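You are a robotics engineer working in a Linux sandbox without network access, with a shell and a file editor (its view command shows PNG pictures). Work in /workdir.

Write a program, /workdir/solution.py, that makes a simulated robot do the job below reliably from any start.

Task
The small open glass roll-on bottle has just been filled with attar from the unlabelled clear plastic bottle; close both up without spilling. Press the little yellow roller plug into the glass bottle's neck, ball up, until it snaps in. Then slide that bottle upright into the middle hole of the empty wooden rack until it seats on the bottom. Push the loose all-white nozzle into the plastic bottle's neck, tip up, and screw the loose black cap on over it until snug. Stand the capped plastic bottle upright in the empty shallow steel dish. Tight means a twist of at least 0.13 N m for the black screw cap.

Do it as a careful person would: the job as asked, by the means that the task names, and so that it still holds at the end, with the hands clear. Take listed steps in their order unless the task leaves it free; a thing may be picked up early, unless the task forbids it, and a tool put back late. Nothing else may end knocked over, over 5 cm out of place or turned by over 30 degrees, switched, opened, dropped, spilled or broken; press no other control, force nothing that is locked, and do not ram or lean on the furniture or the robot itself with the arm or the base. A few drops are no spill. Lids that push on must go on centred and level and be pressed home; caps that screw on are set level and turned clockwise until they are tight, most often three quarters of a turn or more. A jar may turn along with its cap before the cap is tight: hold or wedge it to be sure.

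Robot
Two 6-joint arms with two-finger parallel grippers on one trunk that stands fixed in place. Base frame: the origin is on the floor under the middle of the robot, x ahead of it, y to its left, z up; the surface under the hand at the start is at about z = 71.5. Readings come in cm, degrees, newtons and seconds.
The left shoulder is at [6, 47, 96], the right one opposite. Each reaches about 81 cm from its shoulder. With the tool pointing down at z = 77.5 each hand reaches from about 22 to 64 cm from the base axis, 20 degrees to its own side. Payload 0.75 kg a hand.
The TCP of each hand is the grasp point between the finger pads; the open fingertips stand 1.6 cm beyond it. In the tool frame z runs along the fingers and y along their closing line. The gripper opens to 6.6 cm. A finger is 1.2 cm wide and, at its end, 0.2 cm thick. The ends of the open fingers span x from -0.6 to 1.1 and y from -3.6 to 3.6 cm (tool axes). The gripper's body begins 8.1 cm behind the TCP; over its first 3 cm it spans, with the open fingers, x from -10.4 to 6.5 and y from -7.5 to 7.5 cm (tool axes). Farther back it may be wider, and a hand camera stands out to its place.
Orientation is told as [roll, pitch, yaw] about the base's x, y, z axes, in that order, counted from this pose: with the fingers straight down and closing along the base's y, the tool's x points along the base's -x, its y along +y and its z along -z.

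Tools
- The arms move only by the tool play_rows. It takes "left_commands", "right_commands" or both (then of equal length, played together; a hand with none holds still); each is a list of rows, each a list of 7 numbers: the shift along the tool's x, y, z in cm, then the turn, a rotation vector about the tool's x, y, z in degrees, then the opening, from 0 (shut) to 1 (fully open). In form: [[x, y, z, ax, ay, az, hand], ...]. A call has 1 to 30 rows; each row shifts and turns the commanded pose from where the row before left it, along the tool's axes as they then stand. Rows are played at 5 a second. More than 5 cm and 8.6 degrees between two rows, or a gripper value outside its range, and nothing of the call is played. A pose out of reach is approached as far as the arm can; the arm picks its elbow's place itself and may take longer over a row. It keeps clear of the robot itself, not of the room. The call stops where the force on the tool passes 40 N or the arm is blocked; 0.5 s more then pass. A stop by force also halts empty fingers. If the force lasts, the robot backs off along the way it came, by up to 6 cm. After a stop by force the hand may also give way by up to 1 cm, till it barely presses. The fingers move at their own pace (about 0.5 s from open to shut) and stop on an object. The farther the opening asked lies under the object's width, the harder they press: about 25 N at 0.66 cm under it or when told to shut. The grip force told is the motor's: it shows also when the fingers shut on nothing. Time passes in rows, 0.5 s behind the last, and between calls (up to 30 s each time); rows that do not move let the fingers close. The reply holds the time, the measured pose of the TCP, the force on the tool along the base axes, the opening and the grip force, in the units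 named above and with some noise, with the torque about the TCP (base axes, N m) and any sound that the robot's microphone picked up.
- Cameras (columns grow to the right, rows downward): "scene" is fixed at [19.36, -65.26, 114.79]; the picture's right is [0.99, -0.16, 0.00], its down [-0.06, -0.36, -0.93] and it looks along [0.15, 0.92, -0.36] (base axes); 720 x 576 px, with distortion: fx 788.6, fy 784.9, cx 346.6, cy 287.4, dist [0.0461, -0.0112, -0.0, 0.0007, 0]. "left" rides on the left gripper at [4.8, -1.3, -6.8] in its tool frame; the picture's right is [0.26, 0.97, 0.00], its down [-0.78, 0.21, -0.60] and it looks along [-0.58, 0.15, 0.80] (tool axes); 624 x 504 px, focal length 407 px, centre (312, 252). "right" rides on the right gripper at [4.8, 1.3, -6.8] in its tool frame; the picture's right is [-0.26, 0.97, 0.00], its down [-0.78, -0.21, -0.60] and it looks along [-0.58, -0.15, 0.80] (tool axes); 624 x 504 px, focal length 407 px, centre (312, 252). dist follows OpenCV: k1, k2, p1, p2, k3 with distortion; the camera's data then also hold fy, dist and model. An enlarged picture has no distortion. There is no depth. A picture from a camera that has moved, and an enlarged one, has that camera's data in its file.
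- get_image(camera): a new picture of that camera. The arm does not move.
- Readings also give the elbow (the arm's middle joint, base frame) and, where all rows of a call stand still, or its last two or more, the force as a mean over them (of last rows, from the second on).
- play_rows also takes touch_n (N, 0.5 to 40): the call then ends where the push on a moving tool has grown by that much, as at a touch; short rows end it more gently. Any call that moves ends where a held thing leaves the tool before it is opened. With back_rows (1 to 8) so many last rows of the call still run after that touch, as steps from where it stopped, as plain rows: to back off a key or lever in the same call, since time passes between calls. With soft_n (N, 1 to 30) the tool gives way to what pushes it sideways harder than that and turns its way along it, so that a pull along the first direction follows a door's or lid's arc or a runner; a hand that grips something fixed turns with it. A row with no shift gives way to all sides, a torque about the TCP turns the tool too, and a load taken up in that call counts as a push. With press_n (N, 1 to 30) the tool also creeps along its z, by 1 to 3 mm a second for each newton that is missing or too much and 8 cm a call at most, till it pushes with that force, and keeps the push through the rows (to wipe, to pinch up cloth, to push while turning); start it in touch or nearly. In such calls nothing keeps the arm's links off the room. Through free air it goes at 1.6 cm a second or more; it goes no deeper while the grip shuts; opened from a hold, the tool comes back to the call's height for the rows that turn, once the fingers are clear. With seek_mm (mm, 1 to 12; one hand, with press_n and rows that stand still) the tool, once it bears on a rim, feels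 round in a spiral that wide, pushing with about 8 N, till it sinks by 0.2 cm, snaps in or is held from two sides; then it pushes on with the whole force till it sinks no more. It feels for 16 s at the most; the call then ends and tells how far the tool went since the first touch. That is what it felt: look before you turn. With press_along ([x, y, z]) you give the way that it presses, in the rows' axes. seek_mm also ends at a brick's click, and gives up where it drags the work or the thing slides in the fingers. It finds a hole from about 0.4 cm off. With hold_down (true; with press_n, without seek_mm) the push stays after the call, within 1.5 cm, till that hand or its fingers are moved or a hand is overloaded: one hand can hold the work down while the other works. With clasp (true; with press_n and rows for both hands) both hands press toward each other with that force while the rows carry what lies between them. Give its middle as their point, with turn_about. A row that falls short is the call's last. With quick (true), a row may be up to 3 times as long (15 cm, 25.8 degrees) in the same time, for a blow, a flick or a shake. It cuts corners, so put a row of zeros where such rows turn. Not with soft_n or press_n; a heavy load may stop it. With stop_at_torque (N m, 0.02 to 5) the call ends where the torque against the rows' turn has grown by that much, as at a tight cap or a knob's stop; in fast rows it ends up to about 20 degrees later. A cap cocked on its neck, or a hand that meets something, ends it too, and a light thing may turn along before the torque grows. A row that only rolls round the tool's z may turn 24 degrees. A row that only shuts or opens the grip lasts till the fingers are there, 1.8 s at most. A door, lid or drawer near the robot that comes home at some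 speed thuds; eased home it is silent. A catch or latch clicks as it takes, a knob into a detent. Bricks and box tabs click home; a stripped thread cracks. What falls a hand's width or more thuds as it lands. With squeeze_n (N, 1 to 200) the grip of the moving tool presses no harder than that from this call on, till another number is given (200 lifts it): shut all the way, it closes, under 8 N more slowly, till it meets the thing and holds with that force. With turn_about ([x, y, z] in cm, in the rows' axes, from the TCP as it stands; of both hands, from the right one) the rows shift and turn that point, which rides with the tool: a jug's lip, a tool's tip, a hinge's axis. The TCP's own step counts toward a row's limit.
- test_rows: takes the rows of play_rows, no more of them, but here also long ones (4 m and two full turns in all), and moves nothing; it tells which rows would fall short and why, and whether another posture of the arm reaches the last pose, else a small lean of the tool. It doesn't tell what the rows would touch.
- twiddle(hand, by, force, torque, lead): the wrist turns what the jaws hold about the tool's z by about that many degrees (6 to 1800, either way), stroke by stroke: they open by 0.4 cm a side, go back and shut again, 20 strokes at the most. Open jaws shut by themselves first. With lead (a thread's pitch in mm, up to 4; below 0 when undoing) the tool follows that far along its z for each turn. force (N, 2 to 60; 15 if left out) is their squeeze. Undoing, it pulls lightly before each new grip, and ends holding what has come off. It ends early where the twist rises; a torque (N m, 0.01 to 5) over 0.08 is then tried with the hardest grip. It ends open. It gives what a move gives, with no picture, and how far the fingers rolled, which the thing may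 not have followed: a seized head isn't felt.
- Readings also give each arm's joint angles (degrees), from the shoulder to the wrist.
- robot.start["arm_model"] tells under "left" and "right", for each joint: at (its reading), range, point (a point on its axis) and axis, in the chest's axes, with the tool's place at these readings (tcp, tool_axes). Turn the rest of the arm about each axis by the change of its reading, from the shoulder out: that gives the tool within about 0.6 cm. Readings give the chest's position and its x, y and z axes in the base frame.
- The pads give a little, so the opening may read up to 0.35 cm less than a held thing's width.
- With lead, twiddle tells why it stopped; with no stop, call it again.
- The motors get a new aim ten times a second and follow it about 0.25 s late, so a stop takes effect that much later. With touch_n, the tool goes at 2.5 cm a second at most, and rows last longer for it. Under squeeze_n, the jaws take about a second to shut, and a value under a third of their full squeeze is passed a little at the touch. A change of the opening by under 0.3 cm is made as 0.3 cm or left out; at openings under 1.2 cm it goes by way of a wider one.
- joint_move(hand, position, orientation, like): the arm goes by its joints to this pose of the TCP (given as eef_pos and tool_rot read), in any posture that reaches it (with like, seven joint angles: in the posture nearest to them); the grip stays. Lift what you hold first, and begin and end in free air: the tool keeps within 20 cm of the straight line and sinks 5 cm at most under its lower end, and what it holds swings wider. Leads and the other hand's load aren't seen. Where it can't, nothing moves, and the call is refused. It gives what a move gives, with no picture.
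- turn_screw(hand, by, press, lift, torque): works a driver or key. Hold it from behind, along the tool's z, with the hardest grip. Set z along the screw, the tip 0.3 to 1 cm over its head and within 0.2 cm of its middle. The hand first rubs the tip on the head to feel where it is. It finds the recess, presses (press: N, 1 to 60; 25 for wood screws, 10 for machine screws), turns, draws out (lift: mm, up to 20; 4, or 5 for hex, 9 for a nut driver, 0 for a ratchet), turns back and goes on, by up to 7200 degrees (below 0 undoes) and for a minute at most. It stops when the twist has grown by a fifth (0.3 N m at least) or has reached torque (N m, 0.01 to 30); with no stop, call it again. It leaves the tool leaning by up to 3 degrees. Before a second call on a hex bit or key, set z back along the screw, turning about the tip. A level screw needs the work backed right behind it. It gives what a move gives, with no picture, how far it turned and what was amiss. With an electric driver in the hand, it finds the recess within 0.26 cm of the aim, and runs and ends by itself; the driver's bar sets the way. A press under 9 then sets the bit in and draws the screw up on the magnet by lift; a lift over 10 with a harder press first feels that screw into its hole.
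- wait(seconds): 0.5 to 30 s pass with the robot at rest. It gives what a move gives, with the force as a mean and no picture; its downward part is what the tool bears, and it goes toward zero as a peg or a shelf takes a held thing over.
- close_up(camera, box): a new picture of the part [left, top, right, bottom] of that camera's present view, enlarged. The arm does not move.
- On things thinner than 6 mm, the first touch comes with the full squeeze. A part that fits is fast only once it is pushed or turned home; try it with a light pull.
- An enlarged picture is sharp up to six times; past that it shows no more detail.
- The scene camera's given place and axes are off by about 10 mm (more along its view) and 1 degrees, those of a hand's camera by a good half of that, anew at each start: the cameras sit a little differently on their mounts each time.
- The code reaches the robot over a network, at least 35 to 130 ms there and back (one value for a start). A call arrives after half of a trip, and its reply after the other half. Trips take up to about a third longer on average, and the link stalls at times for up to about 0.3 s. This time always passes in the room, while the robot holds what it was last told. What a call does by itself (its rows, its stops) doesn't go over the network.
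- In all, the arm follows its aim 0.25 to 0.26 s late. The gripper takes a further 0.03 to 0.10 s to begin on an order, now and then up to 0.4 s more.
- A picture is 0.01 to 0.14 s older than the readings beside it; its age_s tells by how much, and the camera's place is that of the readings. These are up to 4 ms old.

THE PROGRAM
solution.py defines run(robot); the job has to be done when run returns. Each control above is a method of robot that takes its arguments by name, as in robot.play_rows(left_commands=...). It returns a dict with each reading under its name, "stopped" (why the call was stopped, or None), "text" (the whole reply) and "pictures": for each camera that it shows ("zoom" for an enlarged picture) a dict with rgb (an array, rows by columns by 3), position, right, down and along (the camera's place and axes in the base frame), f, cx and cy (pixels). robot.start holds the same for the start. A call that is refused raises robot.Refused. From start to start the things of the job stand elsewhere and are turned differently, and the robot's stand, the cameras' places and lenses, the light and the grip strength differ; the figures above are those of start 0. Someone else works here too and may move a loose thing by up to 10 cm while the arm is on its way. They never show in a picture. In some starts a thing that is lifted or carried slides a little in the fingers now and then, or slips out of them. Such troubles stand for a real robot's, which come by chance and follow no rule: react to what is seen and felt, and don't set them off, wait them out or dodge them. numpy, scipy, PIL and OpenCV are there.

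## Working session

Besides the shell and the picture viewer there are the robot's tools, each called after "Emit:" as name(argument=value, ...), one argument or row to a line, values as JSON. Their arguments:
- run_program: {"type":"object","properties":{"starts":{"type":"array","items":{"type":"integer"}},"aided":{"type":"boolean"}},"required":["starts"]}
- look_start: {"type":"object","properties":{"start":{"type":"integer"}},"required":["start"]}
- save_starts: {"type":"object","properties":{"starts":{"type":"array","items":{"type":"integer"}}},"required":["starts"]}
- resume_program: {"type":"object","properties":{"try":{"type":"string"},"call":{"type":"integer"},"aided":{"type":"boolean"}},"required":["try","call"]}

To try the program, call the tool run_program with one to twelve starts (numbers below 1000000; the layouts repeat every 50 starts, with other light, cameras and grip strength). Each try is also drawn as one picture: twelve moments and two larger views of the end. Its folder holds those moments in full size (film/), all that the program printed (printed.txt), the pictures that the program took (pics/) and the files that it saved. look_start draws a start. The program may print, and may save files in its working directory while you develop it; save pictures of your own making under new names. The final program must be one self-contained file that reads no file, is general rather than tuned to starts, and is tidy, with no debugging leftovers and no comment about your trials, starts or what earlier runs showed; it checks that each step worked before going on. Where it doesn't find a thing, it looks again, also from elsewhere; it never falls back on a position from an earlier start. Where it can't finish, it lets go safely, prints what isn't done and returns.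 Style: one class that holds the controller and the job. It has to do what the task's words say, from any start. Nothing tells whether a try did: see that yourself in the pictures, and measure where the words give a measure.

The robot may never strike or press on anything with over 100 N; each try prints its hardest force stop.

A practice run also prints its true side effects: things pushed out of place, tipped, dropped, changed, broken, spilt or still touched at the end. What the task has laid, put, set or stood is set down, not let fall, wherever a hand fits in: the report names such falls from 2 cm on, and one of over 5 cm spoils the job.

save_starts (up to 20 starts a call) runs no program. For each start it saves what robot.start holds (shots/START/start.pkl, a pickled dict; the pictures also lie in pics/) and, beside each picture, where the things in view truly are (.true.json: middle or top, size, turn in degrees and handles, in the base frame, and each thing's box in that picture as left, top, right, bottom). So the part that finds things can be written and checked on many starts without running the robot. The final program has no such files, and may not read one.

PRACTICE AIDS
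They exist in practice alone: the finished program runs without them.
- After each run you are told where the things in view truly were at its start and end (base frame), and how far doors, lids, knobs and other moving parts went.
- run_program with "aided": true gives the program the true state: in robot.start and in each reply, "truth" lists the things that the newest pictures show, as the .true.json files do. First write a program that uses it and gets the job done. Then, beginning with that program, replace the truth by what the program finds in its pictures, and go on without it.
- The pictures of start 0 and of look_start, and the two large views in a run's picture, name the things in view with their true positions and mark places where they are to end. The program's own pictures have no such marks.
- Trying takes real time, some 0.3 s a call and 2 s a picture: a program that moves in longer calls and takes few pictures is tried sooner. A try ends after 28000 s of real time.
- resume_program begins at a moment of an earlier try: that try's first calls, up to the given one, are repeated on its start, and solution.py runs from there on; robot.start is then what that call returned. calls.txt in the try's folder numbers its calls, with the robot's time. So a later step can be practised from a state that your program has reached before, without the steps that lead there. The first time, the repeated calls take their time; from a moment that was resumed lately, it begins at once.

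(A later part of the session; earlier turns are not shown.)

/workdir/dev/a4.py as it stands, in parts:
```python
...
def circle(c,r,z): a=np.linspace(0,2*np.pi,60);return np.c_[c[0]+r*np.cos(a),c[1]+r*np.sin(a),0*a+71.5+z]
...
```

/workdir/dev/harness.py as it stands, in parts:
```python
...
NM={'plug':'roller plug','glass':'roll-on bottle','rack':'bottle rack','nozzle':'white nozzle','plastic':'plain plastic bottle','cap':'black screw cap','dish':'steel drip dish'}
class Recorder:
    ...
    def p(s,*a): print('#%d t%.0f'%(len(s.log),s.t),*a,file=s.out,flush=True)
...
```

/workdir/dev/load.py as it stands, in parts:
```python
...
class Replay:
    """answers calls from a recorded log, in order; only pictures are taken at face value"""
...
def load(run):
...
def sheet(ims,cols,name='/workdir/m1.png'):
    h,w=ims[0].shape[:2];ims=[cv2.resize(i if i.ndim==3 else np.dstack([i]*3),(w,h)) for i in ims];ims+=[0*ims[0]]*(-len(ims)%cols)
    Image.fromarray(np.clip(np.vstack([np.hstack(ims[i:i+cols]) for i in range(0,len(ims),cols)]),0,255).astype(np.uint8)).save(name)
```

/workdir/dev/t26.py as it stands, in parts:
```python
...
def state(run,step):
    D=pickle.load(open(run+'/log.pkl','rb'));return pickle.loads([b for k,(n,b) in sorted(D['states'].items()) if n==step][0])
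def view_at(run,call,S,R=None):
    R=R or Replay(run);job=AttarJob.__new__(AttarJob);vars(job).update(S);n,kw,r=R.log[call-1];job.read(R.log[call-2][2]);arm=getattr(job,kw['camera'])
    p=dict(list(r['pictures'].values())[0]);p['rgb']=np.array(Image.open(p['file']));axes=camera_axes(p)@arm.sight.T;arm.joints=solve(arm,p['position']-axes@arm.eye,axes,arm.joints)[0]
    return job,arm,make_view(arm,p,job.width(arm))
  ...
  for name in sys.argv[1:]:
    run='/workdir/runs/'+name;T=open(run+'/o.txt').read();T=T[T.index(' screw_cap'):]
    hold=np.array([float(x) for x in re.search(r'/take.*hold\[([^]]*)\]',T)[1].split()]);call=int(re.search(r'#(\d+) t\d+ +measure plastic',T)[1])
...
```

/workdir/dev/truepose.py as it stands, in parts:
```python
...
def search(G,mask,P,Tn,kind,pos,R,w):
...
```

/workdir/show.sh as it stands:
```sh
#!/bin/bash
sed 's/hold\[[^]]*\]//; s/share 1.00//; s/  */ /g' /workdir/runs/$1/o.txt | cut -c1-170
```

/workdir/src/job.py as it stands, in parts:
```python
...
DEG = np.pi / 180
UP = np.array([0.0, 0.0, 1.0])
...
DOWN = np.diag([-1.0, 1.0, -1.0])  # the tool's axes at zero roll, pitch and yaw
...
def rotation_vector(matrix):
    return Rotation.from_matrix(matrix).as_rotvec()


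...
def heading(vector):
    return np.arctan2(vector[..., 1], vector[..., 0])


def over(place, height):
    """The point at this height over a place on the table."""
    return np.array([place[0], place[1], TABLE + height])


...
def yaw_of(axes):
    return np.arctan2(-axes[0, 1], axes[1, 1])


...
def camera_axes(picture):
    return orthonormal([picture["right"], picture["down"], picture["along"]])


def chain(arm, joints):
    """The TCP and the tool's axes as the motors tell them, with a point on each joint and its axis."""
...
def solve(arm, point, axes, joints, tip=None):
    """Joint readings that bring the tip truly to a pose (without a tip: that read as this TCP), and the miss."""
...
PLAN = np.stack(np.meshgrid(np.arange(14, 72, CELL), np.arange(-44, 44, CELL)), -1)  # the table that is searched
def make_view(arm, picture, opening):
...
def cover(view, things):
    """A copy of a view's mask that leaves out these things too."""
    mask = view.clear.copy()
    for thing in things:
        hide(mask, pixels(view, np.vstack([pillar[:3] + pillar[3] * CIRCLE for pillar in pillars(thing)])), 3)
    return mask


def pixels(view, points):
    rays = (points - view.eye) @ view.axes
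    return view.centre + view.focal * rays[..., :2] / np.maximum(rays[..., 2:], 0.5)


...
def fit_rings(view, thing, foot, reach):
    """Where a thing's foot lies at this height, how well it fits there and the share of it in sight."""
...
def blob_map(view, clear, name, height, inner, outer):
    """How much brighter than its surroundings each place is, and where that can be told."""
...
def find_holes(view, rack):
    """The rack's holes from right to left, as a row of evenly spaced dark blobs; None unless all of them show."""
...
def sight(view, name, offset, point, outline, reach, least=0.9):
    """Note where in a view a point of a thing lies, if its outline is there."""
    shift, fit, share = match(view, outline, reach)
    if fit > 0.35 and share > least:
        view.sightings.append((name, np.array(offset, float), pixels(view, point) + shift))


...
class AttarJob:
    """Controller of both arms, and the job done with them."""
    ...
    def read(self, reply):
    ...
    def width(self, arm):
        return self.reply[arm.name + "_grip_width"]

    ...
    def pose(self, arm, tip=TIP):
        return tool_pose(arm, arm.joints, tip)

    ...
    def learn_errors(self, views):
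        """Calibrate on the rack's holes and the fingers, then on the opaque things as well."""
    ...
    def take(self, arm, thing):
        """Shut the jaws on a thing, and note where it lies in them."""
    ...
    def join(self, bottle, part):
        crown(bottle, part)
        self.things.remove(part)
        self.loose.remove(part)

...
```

View /workdir/m1.png

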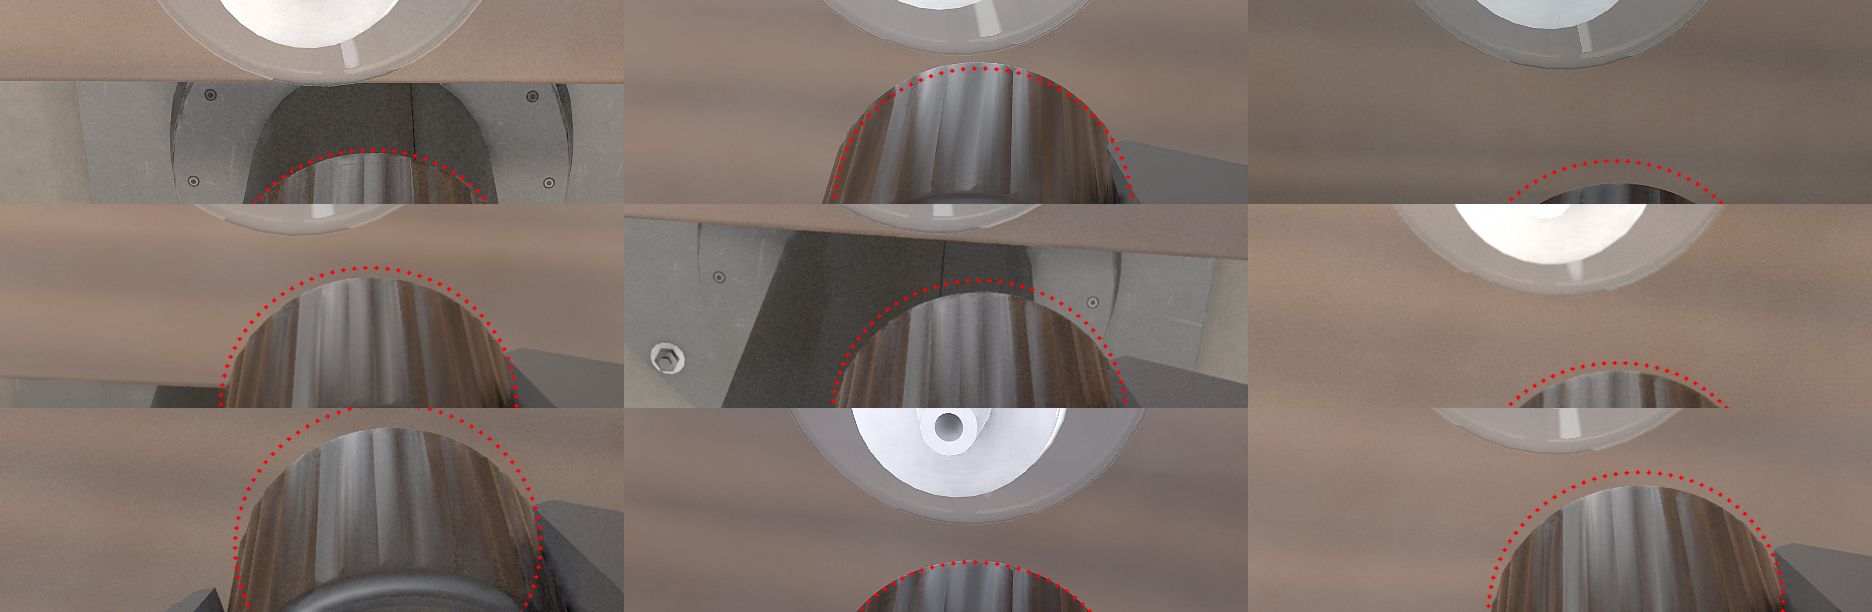

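```bash
cd /workdir/dev && cat > t27.py <<'E'
import re
from t26 import *
for name in sys.argv[1:]:
    run='/workdir/runs/'+name;T=open(run+'/o.txt').read();T=T[T.index(' screw_cap'):]
    m=re.search(r'#(\d+) t\d+ +/take.*hold\[([^]]*)\]',T);take=int(m[1]);hold=np.array([float(x) for x in m[2].split()]);m=re.search(r'#(\d+) t\d+ +measure plastic bottle \[([^]]*)\]',T);call=int(m[1]);b=np.array([float(x) for x in m[2].split()])
    R=Replay(run);job,arm,v=view_at(run,call,state(run,'screw_cap'),R);print(name,hold,arm.errors[24:]);TT={}
    for i in range(take-1,call+5):
        r=R.log[i][2]
        for t in r.get('truth',[]): TT[t['name']]=t
        if 'time' not in r: print('  bottle',job.pose(arm)[1].T@(b+UP*4.6-TT[NM['plastic']]['centre']),'world',b+UP*4.6-TT[NM['plastic']]['centre']);continue
        job.read(r);p,A=job.pose(arm,hold-[0,0,1.3]);t=TT[NM['cap']];print('  ',i+1,'yaw%4.0f lean %.1f'%(yaw_of(A)/DEG,np.arccos(-A[2,2])/DEG),p,'tool',A.T@(p-t['centre']),'world',p-t['centre'],t['tilt'],t['yaw'],job.width(arm))
E
python3 t27.py 054_start339 054_start342 054_start317
```

```text
054_start339 [-0.01 -0.    2.74] [0.13 0.02 0.  ]
   265 yaw  44 lean 0.1 [ 43.09 -11.22  72.8 ] tool [ 0.09 -0.36 -0.  ] world [ 0.19 -0.32  0.  ] 0 -90.0 2.47
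   266 yaw  44 lean 0.4 [ 42.95 -11.37  73.58] tool [ 0.15 -0.36  0.02] world [ 0.15 -0.37 -0.02] 1 -90.0 2.47
   267 yaw  45 lean 0.5 [ 42.92 -11.36  73.93] tool [ 0.17 -0.34 -0.03] world [ 0.12 -0.36  0.03] 1 -90.0 2.47
   268 yaw 127 lean 0.2 [36.19 -5.33 74.08] tool [ 0.5  -0.11  0.02] world [ 0.39 -0.33 -0.02] 0 -8.0 2.47
   269 yaw 127 lean 0.3 [36.19 -5.44 84.26] tool [ 0.44 -0.02  0.04] world [ 0.29 -0.34 -0.04] 0 -8.0 2.47
   270 yaw-165 lean 0.1 [30.69 -0.45 84.29] tool [0.31 0.34 0.11] world [ 0.39 -0.25 -0.11] 0 47.0 2.42
   271 yaw-164 lean 0.1 [30.74 -0.48 84.24] tool [0.26 0.36 0.06] world [ 0.34 -0.28 -0.06] 0 48.0 2.42
   272 yaw-164 lean 0.1 [30.78 -0.49 84.21] tool [0.32 0.28 0.09] world [ 0.38 -0.19 -0.09] 0 48.0 2.42
  bottle [0.11 0.23 0.  ] world [ 0.17 -0.19  0.  ]
   274 yaw-165 lean 0.1 [33.    0.16 83.88] tool [0.32 0.34 0.02] world [ 0.4  -0.24 -0.02] 0 48.0 2.42
   275 yaw-165 lean 0.7 [32.96  0.13 82.84] tool [0.28 0.36 0.06] world [ 0.36 -0.27 -0.06] 1 47.0 2.42
   276 yaw-165 lean 1.0 [32.95  0.13 82.34] tool [0.27 0.35 0.06] world [ 0.35 -0.27 -0.06] 1 47.0 2.42
   277 yaw-166 lean 0.4 [33.1   0.44 82.17] tool [0.33 0.35 0.03] world [ 0.4  -0.26 -0.03] 0 46.0 2.42
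   278 yaw-167 lean 1.2 [33.07  0.21 82.17] tool [0.32 0.27 0.03] world [ 0.37 -0.19 -0.03] 0 46.0 2.42
054_start342 [-0.02  0.    2.86] [-0.02  0.09 -0.01]
   263 yaw  49 lean 0.2 [ 32.99 -15.84  72.8 ] tool [-0.13  0.25 -0.  ] world [-0.11  0.26  0.  ] 0 -90.0 2.45
   264 yaw  49 lean 0.2 [ 32.99 -15.83  73.99] tool [-0.2   0.18  0.01] world [-0.01  0.27 -0.01] 0 -90.0 2.45
   265 yaw 123 lean 0.2 [30.48 -9.24 73.95] tool [-0.31  0.18  0.04] world [-0.32  0.16 -0.05] 0 -16.0 2.45
   266 yaw 123 lean 0.1 [30.49 -9.22 84.07] tool [-0.32  0.16  0.03] world [-0.31  0.18 -0.03] 0 -16.0 2.45
   267 yaw-163 lean 0.2 [27.81 -2.95 84.38] tool [-0.38 -0.07  0.02] world [-0.39 -0.05 -0.02] 0 57.0 2.45
   268 yaw-163 lean 0.4 [27.82 -2.67 84.3 ] tool [-0.28 -0.01  0.  ] world [-0.28 -0.07 -0.  ] 1 57.0 2.45
   269 yaw-163 lean 0.4 [27.82 -2.66 84.29] tool [-0.28 -0.02  0.01] world [-0.28 -0.06 -0.01] 1 57.0 2.45
  bottle [-0.07 -0.24  0.  ] world [-0.14  0.21  0.  ]
   271 yaw-163 lean 0.2 [29.95 -1.87 83.77] tool [-0.35 -0.03  0.03] world [-0.35 -0.07 -0.03] 0 57.0 2.45
   272 yaw-163 lean 1.1 [29.86 -2.04 82.68] tool [-0.33 -0.06  0.02] world [-0.34 -0.04 -0.02] 1 57.0 2.45
   273 yaw-163 lean 1.2 [29.89 -1.99 82.26] tool [-0.32 -0.01  0.04] world [-0.31 -0.09 -0.04] 1 57.0 2.45
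   274 yaw-164 lean 0.5 [30.06 -1.6  82.2 ] tool [-0.33 -0.1   0.  ] world [-0.34  0.   -0.  ] 0 57.0 2.45
   275 yaw-164 lean 1.1 [29.98 -1.72 82.18] tool [-0.31 -0.08  0.02] world [-0.32 -0.02 -0.02] 2 56.0 2.45
054_start317 [0.02 0.   2.92] [ 0.06 -0.06 -0.01]
   290 yaw  97 lean 0.5 [38.51 -6.39 72.8 ] tool [ 0.45 -0.46  0.  ] world [ 0.51 -0.39 -0.  ] 0 -90.0 2.44
   291 yaw  97 lean 0.2 [38.59 -6.27 74.02] tool [ 0.44 -0.54  0.08] world [ 0.59 -0.37 -0.08] 0 -90.0 2.44
   292 yaw 123 lean 0.5 [36.49 -4.98 74.04] tool [ 0.64 -0.28  0.06] world [ 0.59 -0.38 -0.06] 0 -63.0 2.44
   293 yaw 123 lean 0.3 [36.44 -4.84 84.28] tool [ 0.58 -0.26  0.12] world [ 0.54 -0.34 -0.12] 0 -63.0 2.44
   294 yaw-165 lean 0.1 [30.85 -0.75 84.41] tool [0.61 0.21 0.09] world [ 0.65 -0.05 -0.09] 1 12.0 2.41
   295 yaw-165 lean 0.3 [30.67 -0.62 84.26] tool [0.61 0.29 0.14] world [ 0.67 -0.12 -0.14] 1 13.0 2.41
   296 yaw-165 lean 0.4 [30.63 -0.58 84.26] tool [0.69 0.27 0.14] world [ 0.73 -0.08 -0.14] 1 13.0 2.41
  bottle [ 0.33  0.47 -0.  ] world [ 0.44 -0.37  0.  ]
   298 yaw-165 lean 0.4 [33.31 -0.09 83.91] tool [0.66 0.28 0.09] world [ 0.71 -0.09 -0.09] 1 13.0 2.41
   299 yaw-165 lean 0.9 [33.3  -0.12 82.77] tool [0.64 0.3  0.13] world [ 0.7  -0.12 -0.13] 1 13.0 2.41
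   300 yaw-165 lean 1.1 [33.13 -0.06 82.43] tool [0.59 0.23 0.06] world [ 0.63 -0.06 -0.07] 2 13.0 2.41
   301 yaw-165 lean 0.7 [33.31  0.1  82.15] tool [0.66 0.27 0.05] world [ 0.71 -0.1  -0.05] 0 12.0 2.41
   302 yaw-166 lean 0.8 [33.34  0.07 82.14] tool [0.59 0.28 0.06] world [ 0.64 -0.13 -0.06] 0 12.0 2.41
```

```bash
cd /workdir/dev && cat > t28.py <<'E'
import re
from t26 import *
ims=[]
for name in sys.argv[1:]:
    run='/workdir/runs/'+name;T=open(run+'/o.txt').read();T=T[T.index(' screw_cap'):]
    hold=np.array([float(x) for x in re.search(r'/take.*hold\[([^]]*)\]',T)[1].split()]);m=re.search(r'#(\d+) t\d+ +measure plastic bottle \[([^]]*)\]',T);call=int(m[1]);b=np.array([float(x) for x in m[2].split()])
    job,arm,v=view_at(run,call,state(run,'screw_cap'));foot,axes=job.pose(arm,hold);im=v.rgb.copy()
    C=np.array([[np.cos(a),np.sin(a),0] for a in np.arange(0,360,4)*DEG])
    for c,r,col in ((foot,1.29,(255,0,0)),(b,2.3,(0,255,0)),(b+UP*6.9,2.3,(0,0,255)),(b+UP*9.34,1,(255,0,0)),(b+UP*10.22,.25,(255,0,255))):
        for u in pixels(v,c+r*C): cv2.circle(im,tuple((u*16).astype(int)),20,col,-1,cv2.LINE_AA,4)
    ims.append(im);print(v.eye,foot,b,v.focal,v.centre)
sheet(ims,3)
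E
python3 t28.py 054_start339 054_start342 054_start317
```

```text
[35.75 -0.46 92.37] [30.51 -0.45 82.92] [32.97  0.21 71.5 ] 1192.8 [373. 735.]
[32.61 -2.73 92.85] [27.87 -2.45 82.97] [29.96 -1.89 71.5 ] 1233.1 [399.3 762.8]
[35.96 -0.7  92.41] [30.57 -0.74 82.98] [33.24 -0.07 71.5 ] 1198.2 [370.4 741.2]
```

View /workdir/m1.png

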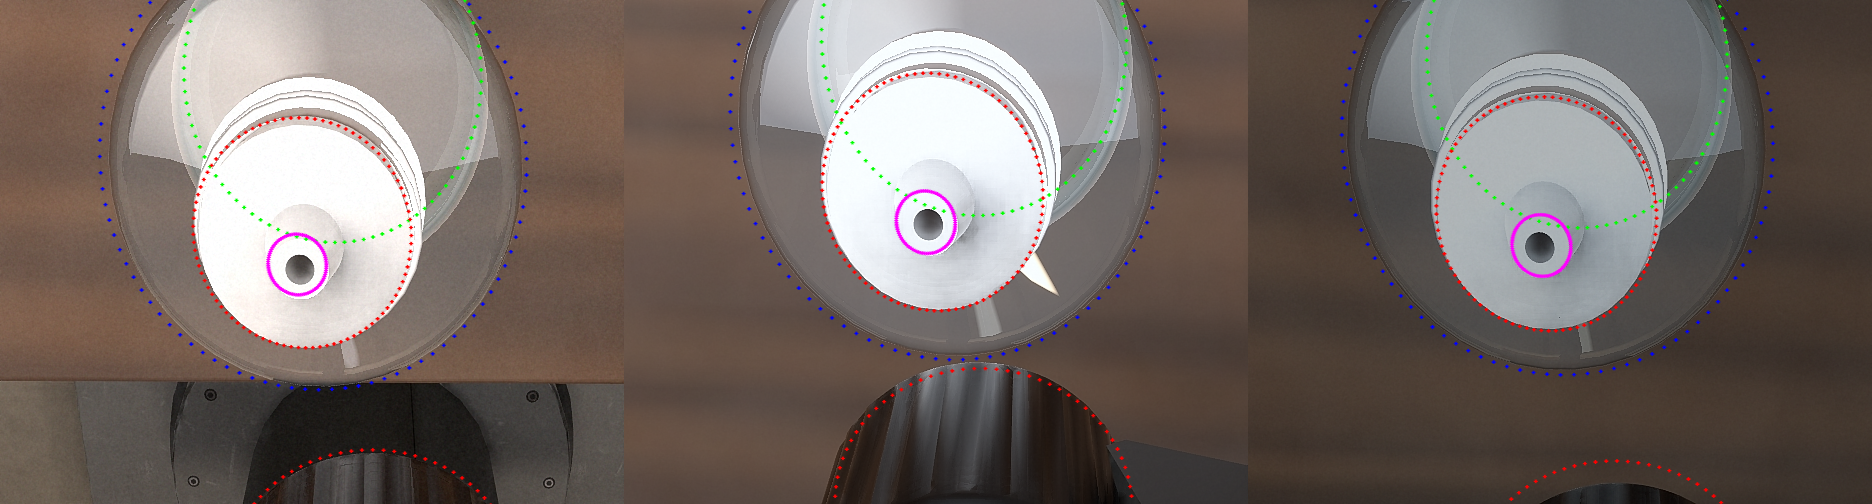

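```bash
cd /workdir/dev && cat > t29.py <<'E'
from load import *
np.set_printoptions(precision=3)
for name in sys.argv[1:]:
    R=Replay('/workdir/runs/'+name);job=AttarJob(R)
    for arm in job.arms:
        A=[];b=[];A2=[];b2=[];Q=[]
        for i,(n,kw,r) in enumerate(R.log):
            if n in('get_image','close_up') and kw['camera']==arm.name:
                w=R.log[i-1][2];p=list(r['pictures'].values())[0];T=Rotation.from_euler('xyz',w[arm.name+'_tool_rot'],degrees=True).as_matrix()@DOWN
                A.append(np.c_[T,np.eye(3)]);b.append(p['position']-np.array(w[arm.name+'_eef_pos']));b2.append(rotation_vector(camera_axes(p)@arm.sight.T@T.T)/DEG)
        A=np.vstack(A);b=np.concatenate(b);b2=np.concatenate(b2)
        x=np.linalg.lstsq(A,b,rcond=None)[0];y=np.linalg.lstsq(A,b2,rcond=None)[0]
        print(name,arm.name,len(b)//3,'eye',x[:3],'d',x[3:],'res %.3f'%np.std(A@x-b),'| rot tool',y[:3],'world',y[3:],'res %.3f'%np.std(A@y-b2),'| start eye',arm.eye,'model-reading',arm.tcp-R.start[arm.name+'_eef_pos'])
print(R.start['chest position'],R.log[5][2]['chest position'],R.log[50][2]['chest position'],R.start['arm_model']['left']['tcp'],R.start['pictures']['left']['position'],R.start['left_eef_pos'],R.start['left_tool_rot'],R.start['arm_model']['left']['tool_axes'])
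E
python3 t29.py 054_start339 054_start342 054_start317 054_start335
```

```text
054_start339 right 49 eye [ 4.749  1.256 -6.808] d [-0.117  0.034  0.059] res 0.015 | rot tool [ 0.1    0.04  -0.044] world [ 0.105 -0.036 -0.026] res 0.028 | start eye [ 4.891  1.273 -6.863] model-reading [0.03 0.02 0.02]
054_start339 left 59 eye [ 4.754 -1.261 -6.779] d [ 0.055 -0.093 -0.102] res 0.015 | rot tool [ 0.101  0.027 -0.076] world [ 0.1   -0.033 -0.061] res 0.029 | start eye [ 4.723 -1.346 -6.668] model-reading [ 0.01  0.02 -0.02]
054_start342 right 50 eye [ 4.755  1.262 -6.782] d [0.053 0.104 0.079] res 0.017 | rot tool [ 0.024  0.042 -0.041] world [ 0.035 -0.043 -0.01 ] res 0.028 | start eye [ 4.719  1.357 -6.855] model-reading [0.02 0.   0.02]
054_start342 left 59 eye [ 4.754 -1.256 -6.764] d [-0.09  -0.041 -0.075] res 0.016 | rot tool [ 0.05   0.066 -0.017] world [ 0.023 -0.061 -0.011] res 0.029 | start eye [ 4.87  -1.313 -6.657] model-reading [-0.01  0.02  0.01]
054_start317 right 25 eye [ 4.762  1.252 -6.78 ] d [-0.05  -0.086  0.08 ] res 0.015 | rot tool [ 0.048 -0.019 -0.073] world [ 0.032  0.007 -0.069] res 0.030 | start eye [ 4.805  1.176 -6.854] model-reading [ 0.01  0.   -0.02]
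054_start317 left 26 eye [ 4.746 -1.259 -6.761] d [ 0.082  0.038 -0.066] res 0.015 | rot tool [ 0.037  0.016 -0.118] world [ 0.039 -0.015 -0.123] res 0.032 | start eye [ 4.686 -1.225 -6.679] model-reading [0.03 0.01 0.01]
054_start335 right 30 eye [ 4.742  1.266 -6.713] d [-0.102 -0.076  0.154] res 0.016 | rot tool [ 0.075 -0.06   0.027] world [0.084 0.079 0.022] res 0.027 | start eye [ 4.857  1.194 -6.857] model-reading [-0.01  0.    0.  ]
054_start335 left 23 eye [ 4.754 -1.255 -6.791] d [ 0.104 -0.011 -0.115] res 0.016 | rot tool [ 0.054 -0.086  0.002] world [0.061 0.088 0.016] res 0.026 | start eye [ 4.636 -1.269 -6.672] model-reading [-0.02  0.01 -0.01]
[0.0, -0.01, 96.0] [0.0, -0.01, 96.0] [0.0, -0.01, 96.0] [34.33, 8.6, 0.6] [ 29.74   7.25 103.29] [34.35, 8.58, 96.61] [0.7, 0.4, -0.1] [[-1.0, 0.002, 0.0073], [0.0021, 0.9999, 0.0121], [-0.0073, 0.0121, -0.9999]]
```

```bash
cd /workdir/dev && cat t18.py; cat > t30.py <<'E'
from load import *
import load as LD
np.set_printoptions(precision=3)
def views_of(R,job,mode,n=18):
    V=[]
    for i,(name,kw,r) in enumerate(R.log):
        if name=='close_up' or len(V)>=n: break
        if name=='get_image':
            job.read(R.log[i-1][2]);arm=getattr(job,kw['camera']);p=dict(list(r['pictures'].values())[0]);p['rgb']=np.array(Image.open(p['file']));axes=camera_axes(p)@arm.sight.T
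            if mode==0: arm.joints=solve(arm,p['position']-axes@arm.eye,axes,arm.joints)[0]
            if mode==2: arm.joints=solve(arm,chain(arm,arm.joints)[0],axes,arm.joints)[0]
            V.append(make_view(arm,p,job.width(arm)))
    return V
if __name__=='__main__':
  cal0=J.calibrate;M=[]
  def cal(*a): M.append(cal0(*a));return M[-1]
  J.calibrate=cal
  for name in sys.argv[2:]:
    R=Replay('/workdir/runs/'+name)
    for mode in map(int,sys.argv[1]):
        job=AttarJob(R);V=views_of(R,job,mode);m=find_holes(V[0],job.rack);job.rack.foot,job.rack.yaw=over(m[2],0),heading(m[-1]-m[0]);job.learn_errors(V)
        print(name,mode,'miss %.2f'%M[-1],*[a.errors[24:] for a in job.arms],flush=True)
E
python3 t30.py 012 054_start339 054_start342 054_start317 054_start335 054_start347
```

```text
from load import *
def surveys(run):
    R,job,V=load(run);D=pickle.load(open(run+'/log.pkl','rb'));S=sorted(D['states'].items())
    for (a,(n,_)),(b,(m,st)) in zip(S,S[1:]):
        vs=[v for v in V if a<v.call<=b and v.kind=='get_image']
        if len(vs)<15: continue
        st=pickle.loads(st)
        for v in vs: v.arm=st[v.arm.name];refresh(v)
        yield st,vs,vs[-1].T
if __name__=='__main__':
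  for run in sys.argv[1:]:
    for k,(st,vs,T) in enumerate(surveys(run)):
        if k>2: break
        out=[]
        for n in('plastic','glass'):
            t=st[n]
            if t not in st.get('loose',[t]): continue
            for rack in (1,0):
                others=[st[m] for m in('dish','plug','nozzle','cap','plastic')[1-rack:] if m!=n and st[m].foot is not None and st[m] in st['things']]
                f=find_thing(vs,t,others);ref=st['rack'].foot[:2]-T[NM['rack']]['centre'][:2]
                out.append('%s%d %s'%(n[:2],rack,None if f is None else '%.2f'%np.linalg.norm(f[:2]-T[NM[n]]['centre'][:2]-ref)))
        print(run[-12:],k,*out,flush=True)
054_start339 0 miss 0.39 [0.134 0.025 0.001] [-0.005 -0.065 -0.009]
054_start339 1 miss 0.45 [0.032 0.009 0.017] [ 0.001 -0.031 -0.036]
054_start339 2 miss 0.34 [ 0.035  0.005 -0.002] [ 0.017 -0.014 -0.025]
054_start342 0 miss 0.29 [-0.022  0.09  -0.013] [ 0.12  -0.053  0.046]
054_start342 1 miss 0.33 [ 0.037 -0.014 -0.012] [ 0.052 -0.011  0.022]
054_start342 2 miss 0.29 [ 0.015 -0.001 -0.003] [ 0.042 -0.009  0.006]
054_start317 0 miss 0.30 [ 0.062 -0.064 -0.01 ] [0.025 0.039 0.036]
054_start317 1 miss 0.39 [ 0.044 -0.015  0.004] [ 0.027 -0.008 -0.003]
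054_start317 2 miss 0.35 [ 0.028 -0.004 -0.005] [ 0.047 -0.017  0.013]
054_start335 0 miss 0.39 [ 0.166 -0.021  0.   ] [-0.042 -0.051  0.03 ]
054_start335 1 miss 0.38 [ 0.037 -0.062  0.02 ] [ 0.06  -0.001 -0.015]
054_start335 2 miss 0.32 [ 0.046 -0.022  0.017] [ 0.045  0.    -0.007]
054_start347 0 miss 0.28 [-0.035 -0.081 -0.038] [ 0.026  0.074 -0.012]
054_start347 1 miss 0.30 [ 0.07   0.009 -0.035] [ 0.054 -0.01  -0.017]
054_start347 2 miss 0.30 [ 0.043  0.009 -0.033] [ 0.046 -0.012 -0.026]
```

```bash
cd /workdir && cat > dev/t31.py <<'E'
"""estimated load place minus mouth (radial, tangential, z) along the twist entry"""
import re,sys,glob,numpy as np
def vec(s): return np.array([float(x) for x in s.replace(',',' ').split()])
rows=[]
for f in sorted(sum([glob.glob('/workdir/runs/%s_*/o.txt'%n) for n in sys.argv[1:]],[])):
    L=open(f).read().split('\n');arm=None
    for i,l in enumerate(L):
        m=re.search(r' enter (\w+) (\w+) bottle yaw(-?\d+)',l)
        if m: arm=m[1]
        m=re.search(r'measure (plastic|glass) bottle \[([^]]*)\]',l)
        if m and arm and i+1<len(L) and 'twist_in' in L[i+1]:
            b=vec(m[2]);r=b[:2]-[6,47 if arm=='left' else -47];r/=np.linalg.norm(r);A=np.array([r,[-r[1],r[0]]]);T=[]
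            for k in L[i+1:]:
                n=re.search(r'play twist_in \[([^]]*)\] hold\[([^]]*)\] (\w+)\[',k)
                if not n:
                    if 'SLID' in k or 'TEXT' in k: continue
                    break
                p=vec(n[1]);T.append(np.r_[A@(p-b)[:2],p[2]-71.5-dict(plug=6.6,nozz=9.15,cap=9.34)[n[3]]]);name=n[3]
            rows.append((name,f.split('/')[-2],T))
for name,f,T in sorted(rows,key=lambda r:r[:2]): print(name[:3],f[:3]+f[-4:],' | '.join('%3d %3d %3d'%tuple(np.rint(100*t)) for t in T[:7]),len(T)-2)
E
python3 dev/t31.py 048 054
```

```text
cap 048t253   4   2  79 |  -6   0  33 |   3   3 -23 |  -9  12 -89 2
cap 048t254  15   1  74 |  24  -1  52 |   5   3 -46 |  -1 -14 -88 2
cap 048t259  -9   3  70 |   7   4  52 |  -6  -6 -33 | -17  -4 -91 2
cap 048t265 -19  -1  51 |  -9  -4  38 | -14  -6 -29 | -11  -2 -77 2
cap 048t276 -11 -10  56 |  -5  -7  26 |  -1 -16 -24 |   9   0 -29 | -16  -4 -77 3
cap 048t291   5  -5  66 |  10  -6  42 |  -6  -3 -28 |  17   1 -33 | -11  13 -91 3
cap 048t295  -6   1  67 | -11  -5  35 |   5  -8   0 |  -3  12 -48 | -12   6 -101 3
cap 054t301  -6   0  65 | -18  -4  16 |   4  -5 -30 |  -6  -6 -90 2
cap 054t314   4  -2  78 |   2  -1  48 |   0 -13   1 |  -2  -5 -20 | -26   1 -62 3
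cap 054t317  -4  -8  63 |  -7  11  29 |  17   3   1 |  15  -3   0 |  -9 -10  -4 |  11   1  -4 |  -4   5  -7 7
cap 054t320  15  -6  78 |  -4  11  20 |  20 -13 -22 |  -9   9 -77 2
cap 054t335  -3   1  60 |   2   2  33 |  11  -3   3 |   6  -8   5 |   3  -6   4 |  18  -8   3 | -11   9   2 10
cap 054t335 -18   8  74 |  -2   8  61 |  40  -6  51 |   8  -4  21 | -11  -5  11 |  10   4 -12 | -18   3 -17 6
cap 054t339  -9  -4  70 | -10  -2  20 |  26   0   3 |   3  -9   3 | -22 -12  -4 |   6  -3  -9 | -10  19 -17 10
cap 054t342 -21   0  54 | -14   1  12 |  29   4   5 |  14   6   4 | -12  -5   1 |   3  -2   0 |   2   1  -2 10
cap 054t347 -19  -4  52 |   2  -9  32 |  13   5 -23 |  -3   5 -66 2
noz 048t253   1   5  43 |   6   4  42 |  18  -8   6 | -24  -6 -37 2
noz 048t254  -7   4  59 |  -8   4  41 | -16   8 -26 | -14  -1 -66 2
noz 048t254   3   3  57 |  19   3  57 |  14   2   2 | -15  -5 -20 |   2  -6 -77 3
noz 048t259  19  -3  78 |  28  -3  65 |  13  -8   0 |   4  -8  -1 |  31  -5  -2 |  21   2  -2 |  34 -16  -1 9
noz 048t259  19  19  83 |   6  14  30 |   1  -5  -4 | -18  -3  -3 |   3 -11 -30 | -25  -4 -81 4
noz 048t265  -7   7  53 |   2  10  53 | -25   2 -34 | -12   6 -70 2
noz 048t276   4  -6  50 |   6  -5  41 |  -6  -9 -32 | -18  -7 -75 2
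noz 048t291  14   4  76 |   3   5  43 | -17  -6 -46 1
noz 048t295  -2  -1  60 |   5   0  51 |  -2 -10   1 | -14 -11 -47 2
noz 054t301  -3  -2  56 |  -2  -1  55 |  -9   2  -3 |   5  -6   0 |   6  -6  -1 |   8   9  -1 | -29   0 -41 5
noz 054t314   1  -5  78 |   7  -5  54 | -21   9 -52 1
noz 054t317  -2 -10  52 |  -7  -3  44 |   6  10   2 |   3  -1  -1 |   6  -4   0 |  13  17   1 | -29  -8 -22 6
noz 054t320  -5  -9  52 |   1  -6  42 |   0  -4   1 |  -1  -4 -23 |  -6   3 -58 3
noz 054t335   5   6  71 |  -5   7  38 |  -9 -19 -41 1
noz 054t339  -3  -2  67 |   7  -3  62 | -32  -2 -48 1
noz 054t342  12   0  73 |  -6   1  48 | -15 -10 -22 | -18   9 -70 2
noz 054t347  -8  -4  58 |   5  -3  53 | -20   1 -35 1
plu 048t253   1  -3  62 |  -9  -4  27 |  -4  -6 -28 | -11  -4 -64 2
plu 048t254 -11  -2  59 |  -2  -2  56 |  -2  -4  -5 | -22 -13 -27 | -30   0 -70 3
plu 048t259   5   2  71 |   9   4  37 | -13   2 -51 1
plu 048t265   3   8  80 |   7  10  50 | -20   6 -18 | -52  -6 -54 2
plu 048t276 -13  -5  59 |  -7   0  22 | -15  -2 -44 1
plu 048t291   2  -7  81 |  -7  -6  42 |  -1   1 -31 |  -9  -1 -72 2
plu 048t295   9   1  65 |  22   3  61 | -18   3 -25 | -22  13 -45 2
plu 048t297  -5  -6  56 | -10  -5  36 | -13 -14  -9 | -24 -20  -9 |   9 -20 -12 |  -8   0 -13 | -12 -18 -13 9
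plu 054t301   3 -11  96 |   9  -9  66 | -17   2 -21 |  -4   3 -68 2
plu 054t308  -5  -7  81 |   4  -6  61 |  -6   4  -5 | -17  -3 -39 2
plu 054t314 -17  -1  42 |   3  -6  25 | -16  -4 -56 1
plu 054t317   0  -4  65 |   3  -6  49 |   1   0  -1 | -19  -4 -27 |   0   1 -64 3
plu 054t320  -7  -9  65 | -16  -1  27 | -21  -5 -42 1
plu 054t335 -11  -2  57 | -19  -1  18 |   1  -3 -37 1
plu 054t339 -11  12  45 |   5  -1  26 | -16  -3 -65 1
plu 054t342  -3   2  59 |  -1  -1  22 | -19   1 -48 1
plu 054t347 -12  -1  68 |  15  -3  46 |  -1   1   4 | -19 -10 -38 2
```

```bash
cd /workdir && ./show.sh 054_start308 | grep -v "play \|/settle" | awk '/fit_nozzle/{f=1} f' | head -24; cat dev/plan.py; ./show.sh 054_start346 | head -12
```

```text
#164 t201 fit_nozzle
#164 t201 stand_up nozzle
#164 t201 TROUBLE fit_nozzle the plastic bottle can't be brought to a place that suits bring:1147 < fit_nozzle:1324
#164 t201 clear_hands
#164 t201 survey
#238 t297 stock dish [-0.37 -0. ] nozz [-0.28 -0.05] cap [-0.36 -0.06] plas [-0.24 0.11]
#238 t297 pose nozzle [42.72 14.95 71.5 ] tilt 0 head 0 nozz[43.0, 15.0, 72.6]/0
#238 t297 pose cap [ 42.57 -11.06 71.5 ] tilt 0 head 0 cap[43.0, -11.0, 72.8]/0
#238 t297 fit_nozzle
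#238 t297 stand_up nozzle
#238 t297 TROUBLE fit_nozzle the plastic bottle can't be brought to a place that suits bring:1147 < fit_nozzle:1324
#238 t297 clear_hands
#238 t297 survey
#312 t399 stock dish [-0.36 -0.01] nozz [-0.29 -0.05] cap [-0.37 -0.07] plas [-0.23 0.21]
#312 t399 pose nozzle [42.71 14.95 71.5 ] tilt 0 head 0 nozz[43.0, 15.0, 72.6]/0
#312 t399 pose cap [ 42.63 -11.07 71.5 ] tilt 0 head 0 cap[43.0, -11.0, 72.8]/0
#312 t399 fit_nozzle
#312 t399 stand_up nozzle
#312 t399 TROUBLE fit_nozzle the plastic bottle can't be brought to a place that suits bring:1147 < fit_nozzle:1324
#312 t399 clear_hands
#312 t399 survey
#386 t502 stock dish [-0.35 -0.02] nozz [-0.28 -0.05] cap [-0.36 -0.06] plas [-0.33 0.19]
#386 t502 pose nozzle [42.72 14.95 71.5 ] tilt 0 head 0 nozz[43.0, 15.0, 72.6]/0
#386 t502 pose cap [ 42.64 -11.06 71.5 ] tilt 0 head 0 cap[43.0, -11.0, 72.8]/0
from load import *
import json
L=json.load(open('/workdir/layouts.json'));D=pickle.load(open('/workdir/runs/038_start209/log.pkl','rb'))
def sh(A): return '%d/%d'%(yaw_of(A)/DEG,round(lean_of(A)/DEG))
class Mock(AttarJob):
    def pick(s,arm,t,A,tip=TIP):
        arm.load=t;s.out.append('%s:%s%s'%(arm.name[0].upper(),t.name[:3],'' if abs(lean_of(A))<.01 else '^%d'%round(lean_of(A)/DEG)));arm.hold=TIP+A.T@(-UP*t.grip);arm.joints=posture(arm,t.foot,A,arm.hold)
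    def haul(s,arm,g,A,above=1.2):
        s.out[-1]+='>(%d,%d)'%(g[0],g[1]);arm.load.foot=g.copy()
    def set_down(s,arm,f,A,l=0): arm.load.foot=f.copy();arm.load=None
    def inspect(s,*a): pass
    def check_hold(s,*a): pass
    def press_in(s,arm,part,bottle):
        assert s.stance(arm,part,part.foot) is not None and s.takes(arm,bottle,bottle.foot,part) is not None
        s.out.append('%s[%s]'%(arm.name[0].upper(),part.name[:3]));s.join(bottle,part)
for k in (sys.argv[1:] or L):
    j=Mock(SimpleNamespace(start=D['start']));j.out=[];t0=time.time()
    for n in NM: getattr(j,n).foot=over(L[k][n],0)
    j.rack.yaw=np.pi/2;j.edge=j.rack.foot[0]-30
    try:
        j.plug_glass();a,A=j.fetch(j.glass,j.rack);j.set_down(a,j.rack.foot+UP*.8,A);j.fit_nozzle()
        a=j.ready(j.cap);b=j.plastic;j.bring(b,lambda f:j.can_steady(b,f) and apart(a.shoulder,f)<REACH);j.out.append(a.name[0].upper()+'[cap]');j.join(b,j.cap)
        j.bring(b,lambda f:j.can_steady(b,f));j.fetch(b,j.dish)
    except Trouble as e: j.out.append('TROUBLE %s'%e)
    print(k,' '.join(j.out),'%.0fs'%(time.time()-t0))
#0 t0 clear_hands
#0 t0 survey
#78 t96 calibrate 0.12 [17, 22] [ 0.03 -0. -0.01] [-0.02 -0.03 0.02] max sigma [1.2, 1.8]
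#78 t96 stock dish [-0. -0.08] plug [0.04 0. ] nozz [ 0.07 -0.1 ] cap [ 0.05 -0.07]
#78 t96 calibrate 0.42 [47, 55] [ 0.13 -0.02 -0.01] [-0.03 -0.05 -0.01] max sigma [1.6, 1.9]
#78 t96 calibrate 0.37 [47, 56] [ 0.12 -0.02 -0.01] [-0.03 -0.07 -0.01] max sigma [1.6, 1.9]
#78 t96 stock dish [0.31 0.06] plug [0.21 0.05] nozz [0.2 0.03] cap [ 0.29 -0.01] plas [0.28 0.02] glas None
#78 t96 TROUBLE survey the glass bottle isn't to be seen survey:852
#78 t96 clear_hands
#78 t96 survey
#156 t203 calibrate 0.14 [17, 22] [ 0.04 -0.01 -0.01] [-0.03 -0.04 0.01] max sigma [1.3, 1.8]
#156 t203 stock dish [ 0.02 -0.1 ] plug [ 0.12 -0.03] nozz [ 0.11 -0.1 ] cap [ 0.08 -0.08]
```

```bash
cd /workdir && cat > dev/t32.py <<'E'
"""vote map for a thing in the first survey of a run"""
from t30 import *
run,name=sys.argv[1:3];R=Replay('/workdir/runs/'+run);job=AttarJob(R);V=views_of(R,job,2)
S=pickle.loads(sorted(pickle.load(open('/workdir/runs/'+run+'/log.pkl','rb'))['states'].items())[2][1][1])
m=find_holes(V[0],job.rack);job.rack.foot,job.rack.yaw=over(m[2],0),heading(m[-1]-m[0]);job.learn_errors(V)
t=getattr(job,name);c=over(R.c(name),0);ims=[];others=[job.plug,job.nozzle,job.cap]
for v in V:
    sc,seen=blob_map(v,cover(v,others),*t.blob[:4]);near=np.linalg.norm(PLAN-c[:2],axis=-1)<.6;f,q,sh=fit_rings(v,t,c,.8)
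    print(v.arm.name,v.eye,'seen %.1f score %.2f'%(seen[near].mean(),sc[near].max()/t.blob[4]),'fit %.2f share %.2f'%(q,sh),(f-c)[:2])
    u=pixels(v,c+UP*5).astype(int)
    if (u>0).all() and (u<v.arm.size).all(): ims.append(cv2.resize(cv2.getRectSubPix(v.rgb,(150,150),tuple(u.astype(float))),None,fx=2,fy=2))
sheet(ims,6)
E
cd dev; python3 t32.py 054_start346 glass
```

```text
right [ 31.915  -5.07  104.846] seen 0.0 score -0.00 fit 0.00 share 0.00 [ 0. -0.]
right [ 47.772 -15.338  96.868] seen 0.0 score 0.00 fit 0.00 share 0.00 [ 0. -0.]
right [37.019 -5.189 98.904] seen 0.0 score 0.00 fit 0.00 share 0.00 [0. 0.]
right [42.707 -1.779 95.157] seen 0.0 score 0.00 fit 0.00 share 0.00 [0. 0.]
right [ 33.272 -14.912  97.289] seen 0.0 score 0.00 fit 0.00 share 0.00 [ 0. -0.]
right [ 52.465 -13.892  96.957] seen 1.0 score 0.09 fit 0.19 share 1.00 [ 0.353 -0.392]
right [ 33.251 -20.582 101.141] seen 0.0 score 0.00 fit 0.00 share 0.00 [ 0. -0.]
right [ 33.542 -14.824 100.95 ] seen 0.0 score 0.00 fit 0.00 share 0.00 [ 0. -0.]
right [ 45.245 -30.972  97.351] seen 1.0 score -0.10 fit 0.24 share 1.00 [0.208 0.323]
left [ 41.425  14.763 105.863] seen 0.0 score 0.00 fit 0.00 share 0.00 [-0. -0.]
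left [52.71  21.681 95.76 ] seen 0.0 score 0.00 fit 0.00 share 0.00 [-0. -0.]
left [41.274  7.07  99.679] seen 0.0 score 0.00 fit 0.00 share 0.00 [-0. -0.]
left [45.481  4.755 95.95 ] seen 0.0 score 0.00 fit 0.00 share 0.00 [-0.  0.]
left [33.849 24.258 98.506] seen 0.0 score 0.00 fit 0.00 share 0.00 [-0. -0.]
left [55.293 18.974 97.522] seen 1.0 score 0.30 fit 0.20 share 1.00 [0.863 0.071]
left [ 31.839   7.025 103.696] seen 0.1 score 0.00 fit 0.54 share 1.00 [0.168 0.087]
left [ 32.557   9.16  101.872] seen 0.0 score 1.00 fit 0.43 share 0.92 [0.301 0.094]
left [44.939 21.633 97.916] seen 1.0 score 0.36 fit 0.20 share 1.00 [0.278 0.561]
```

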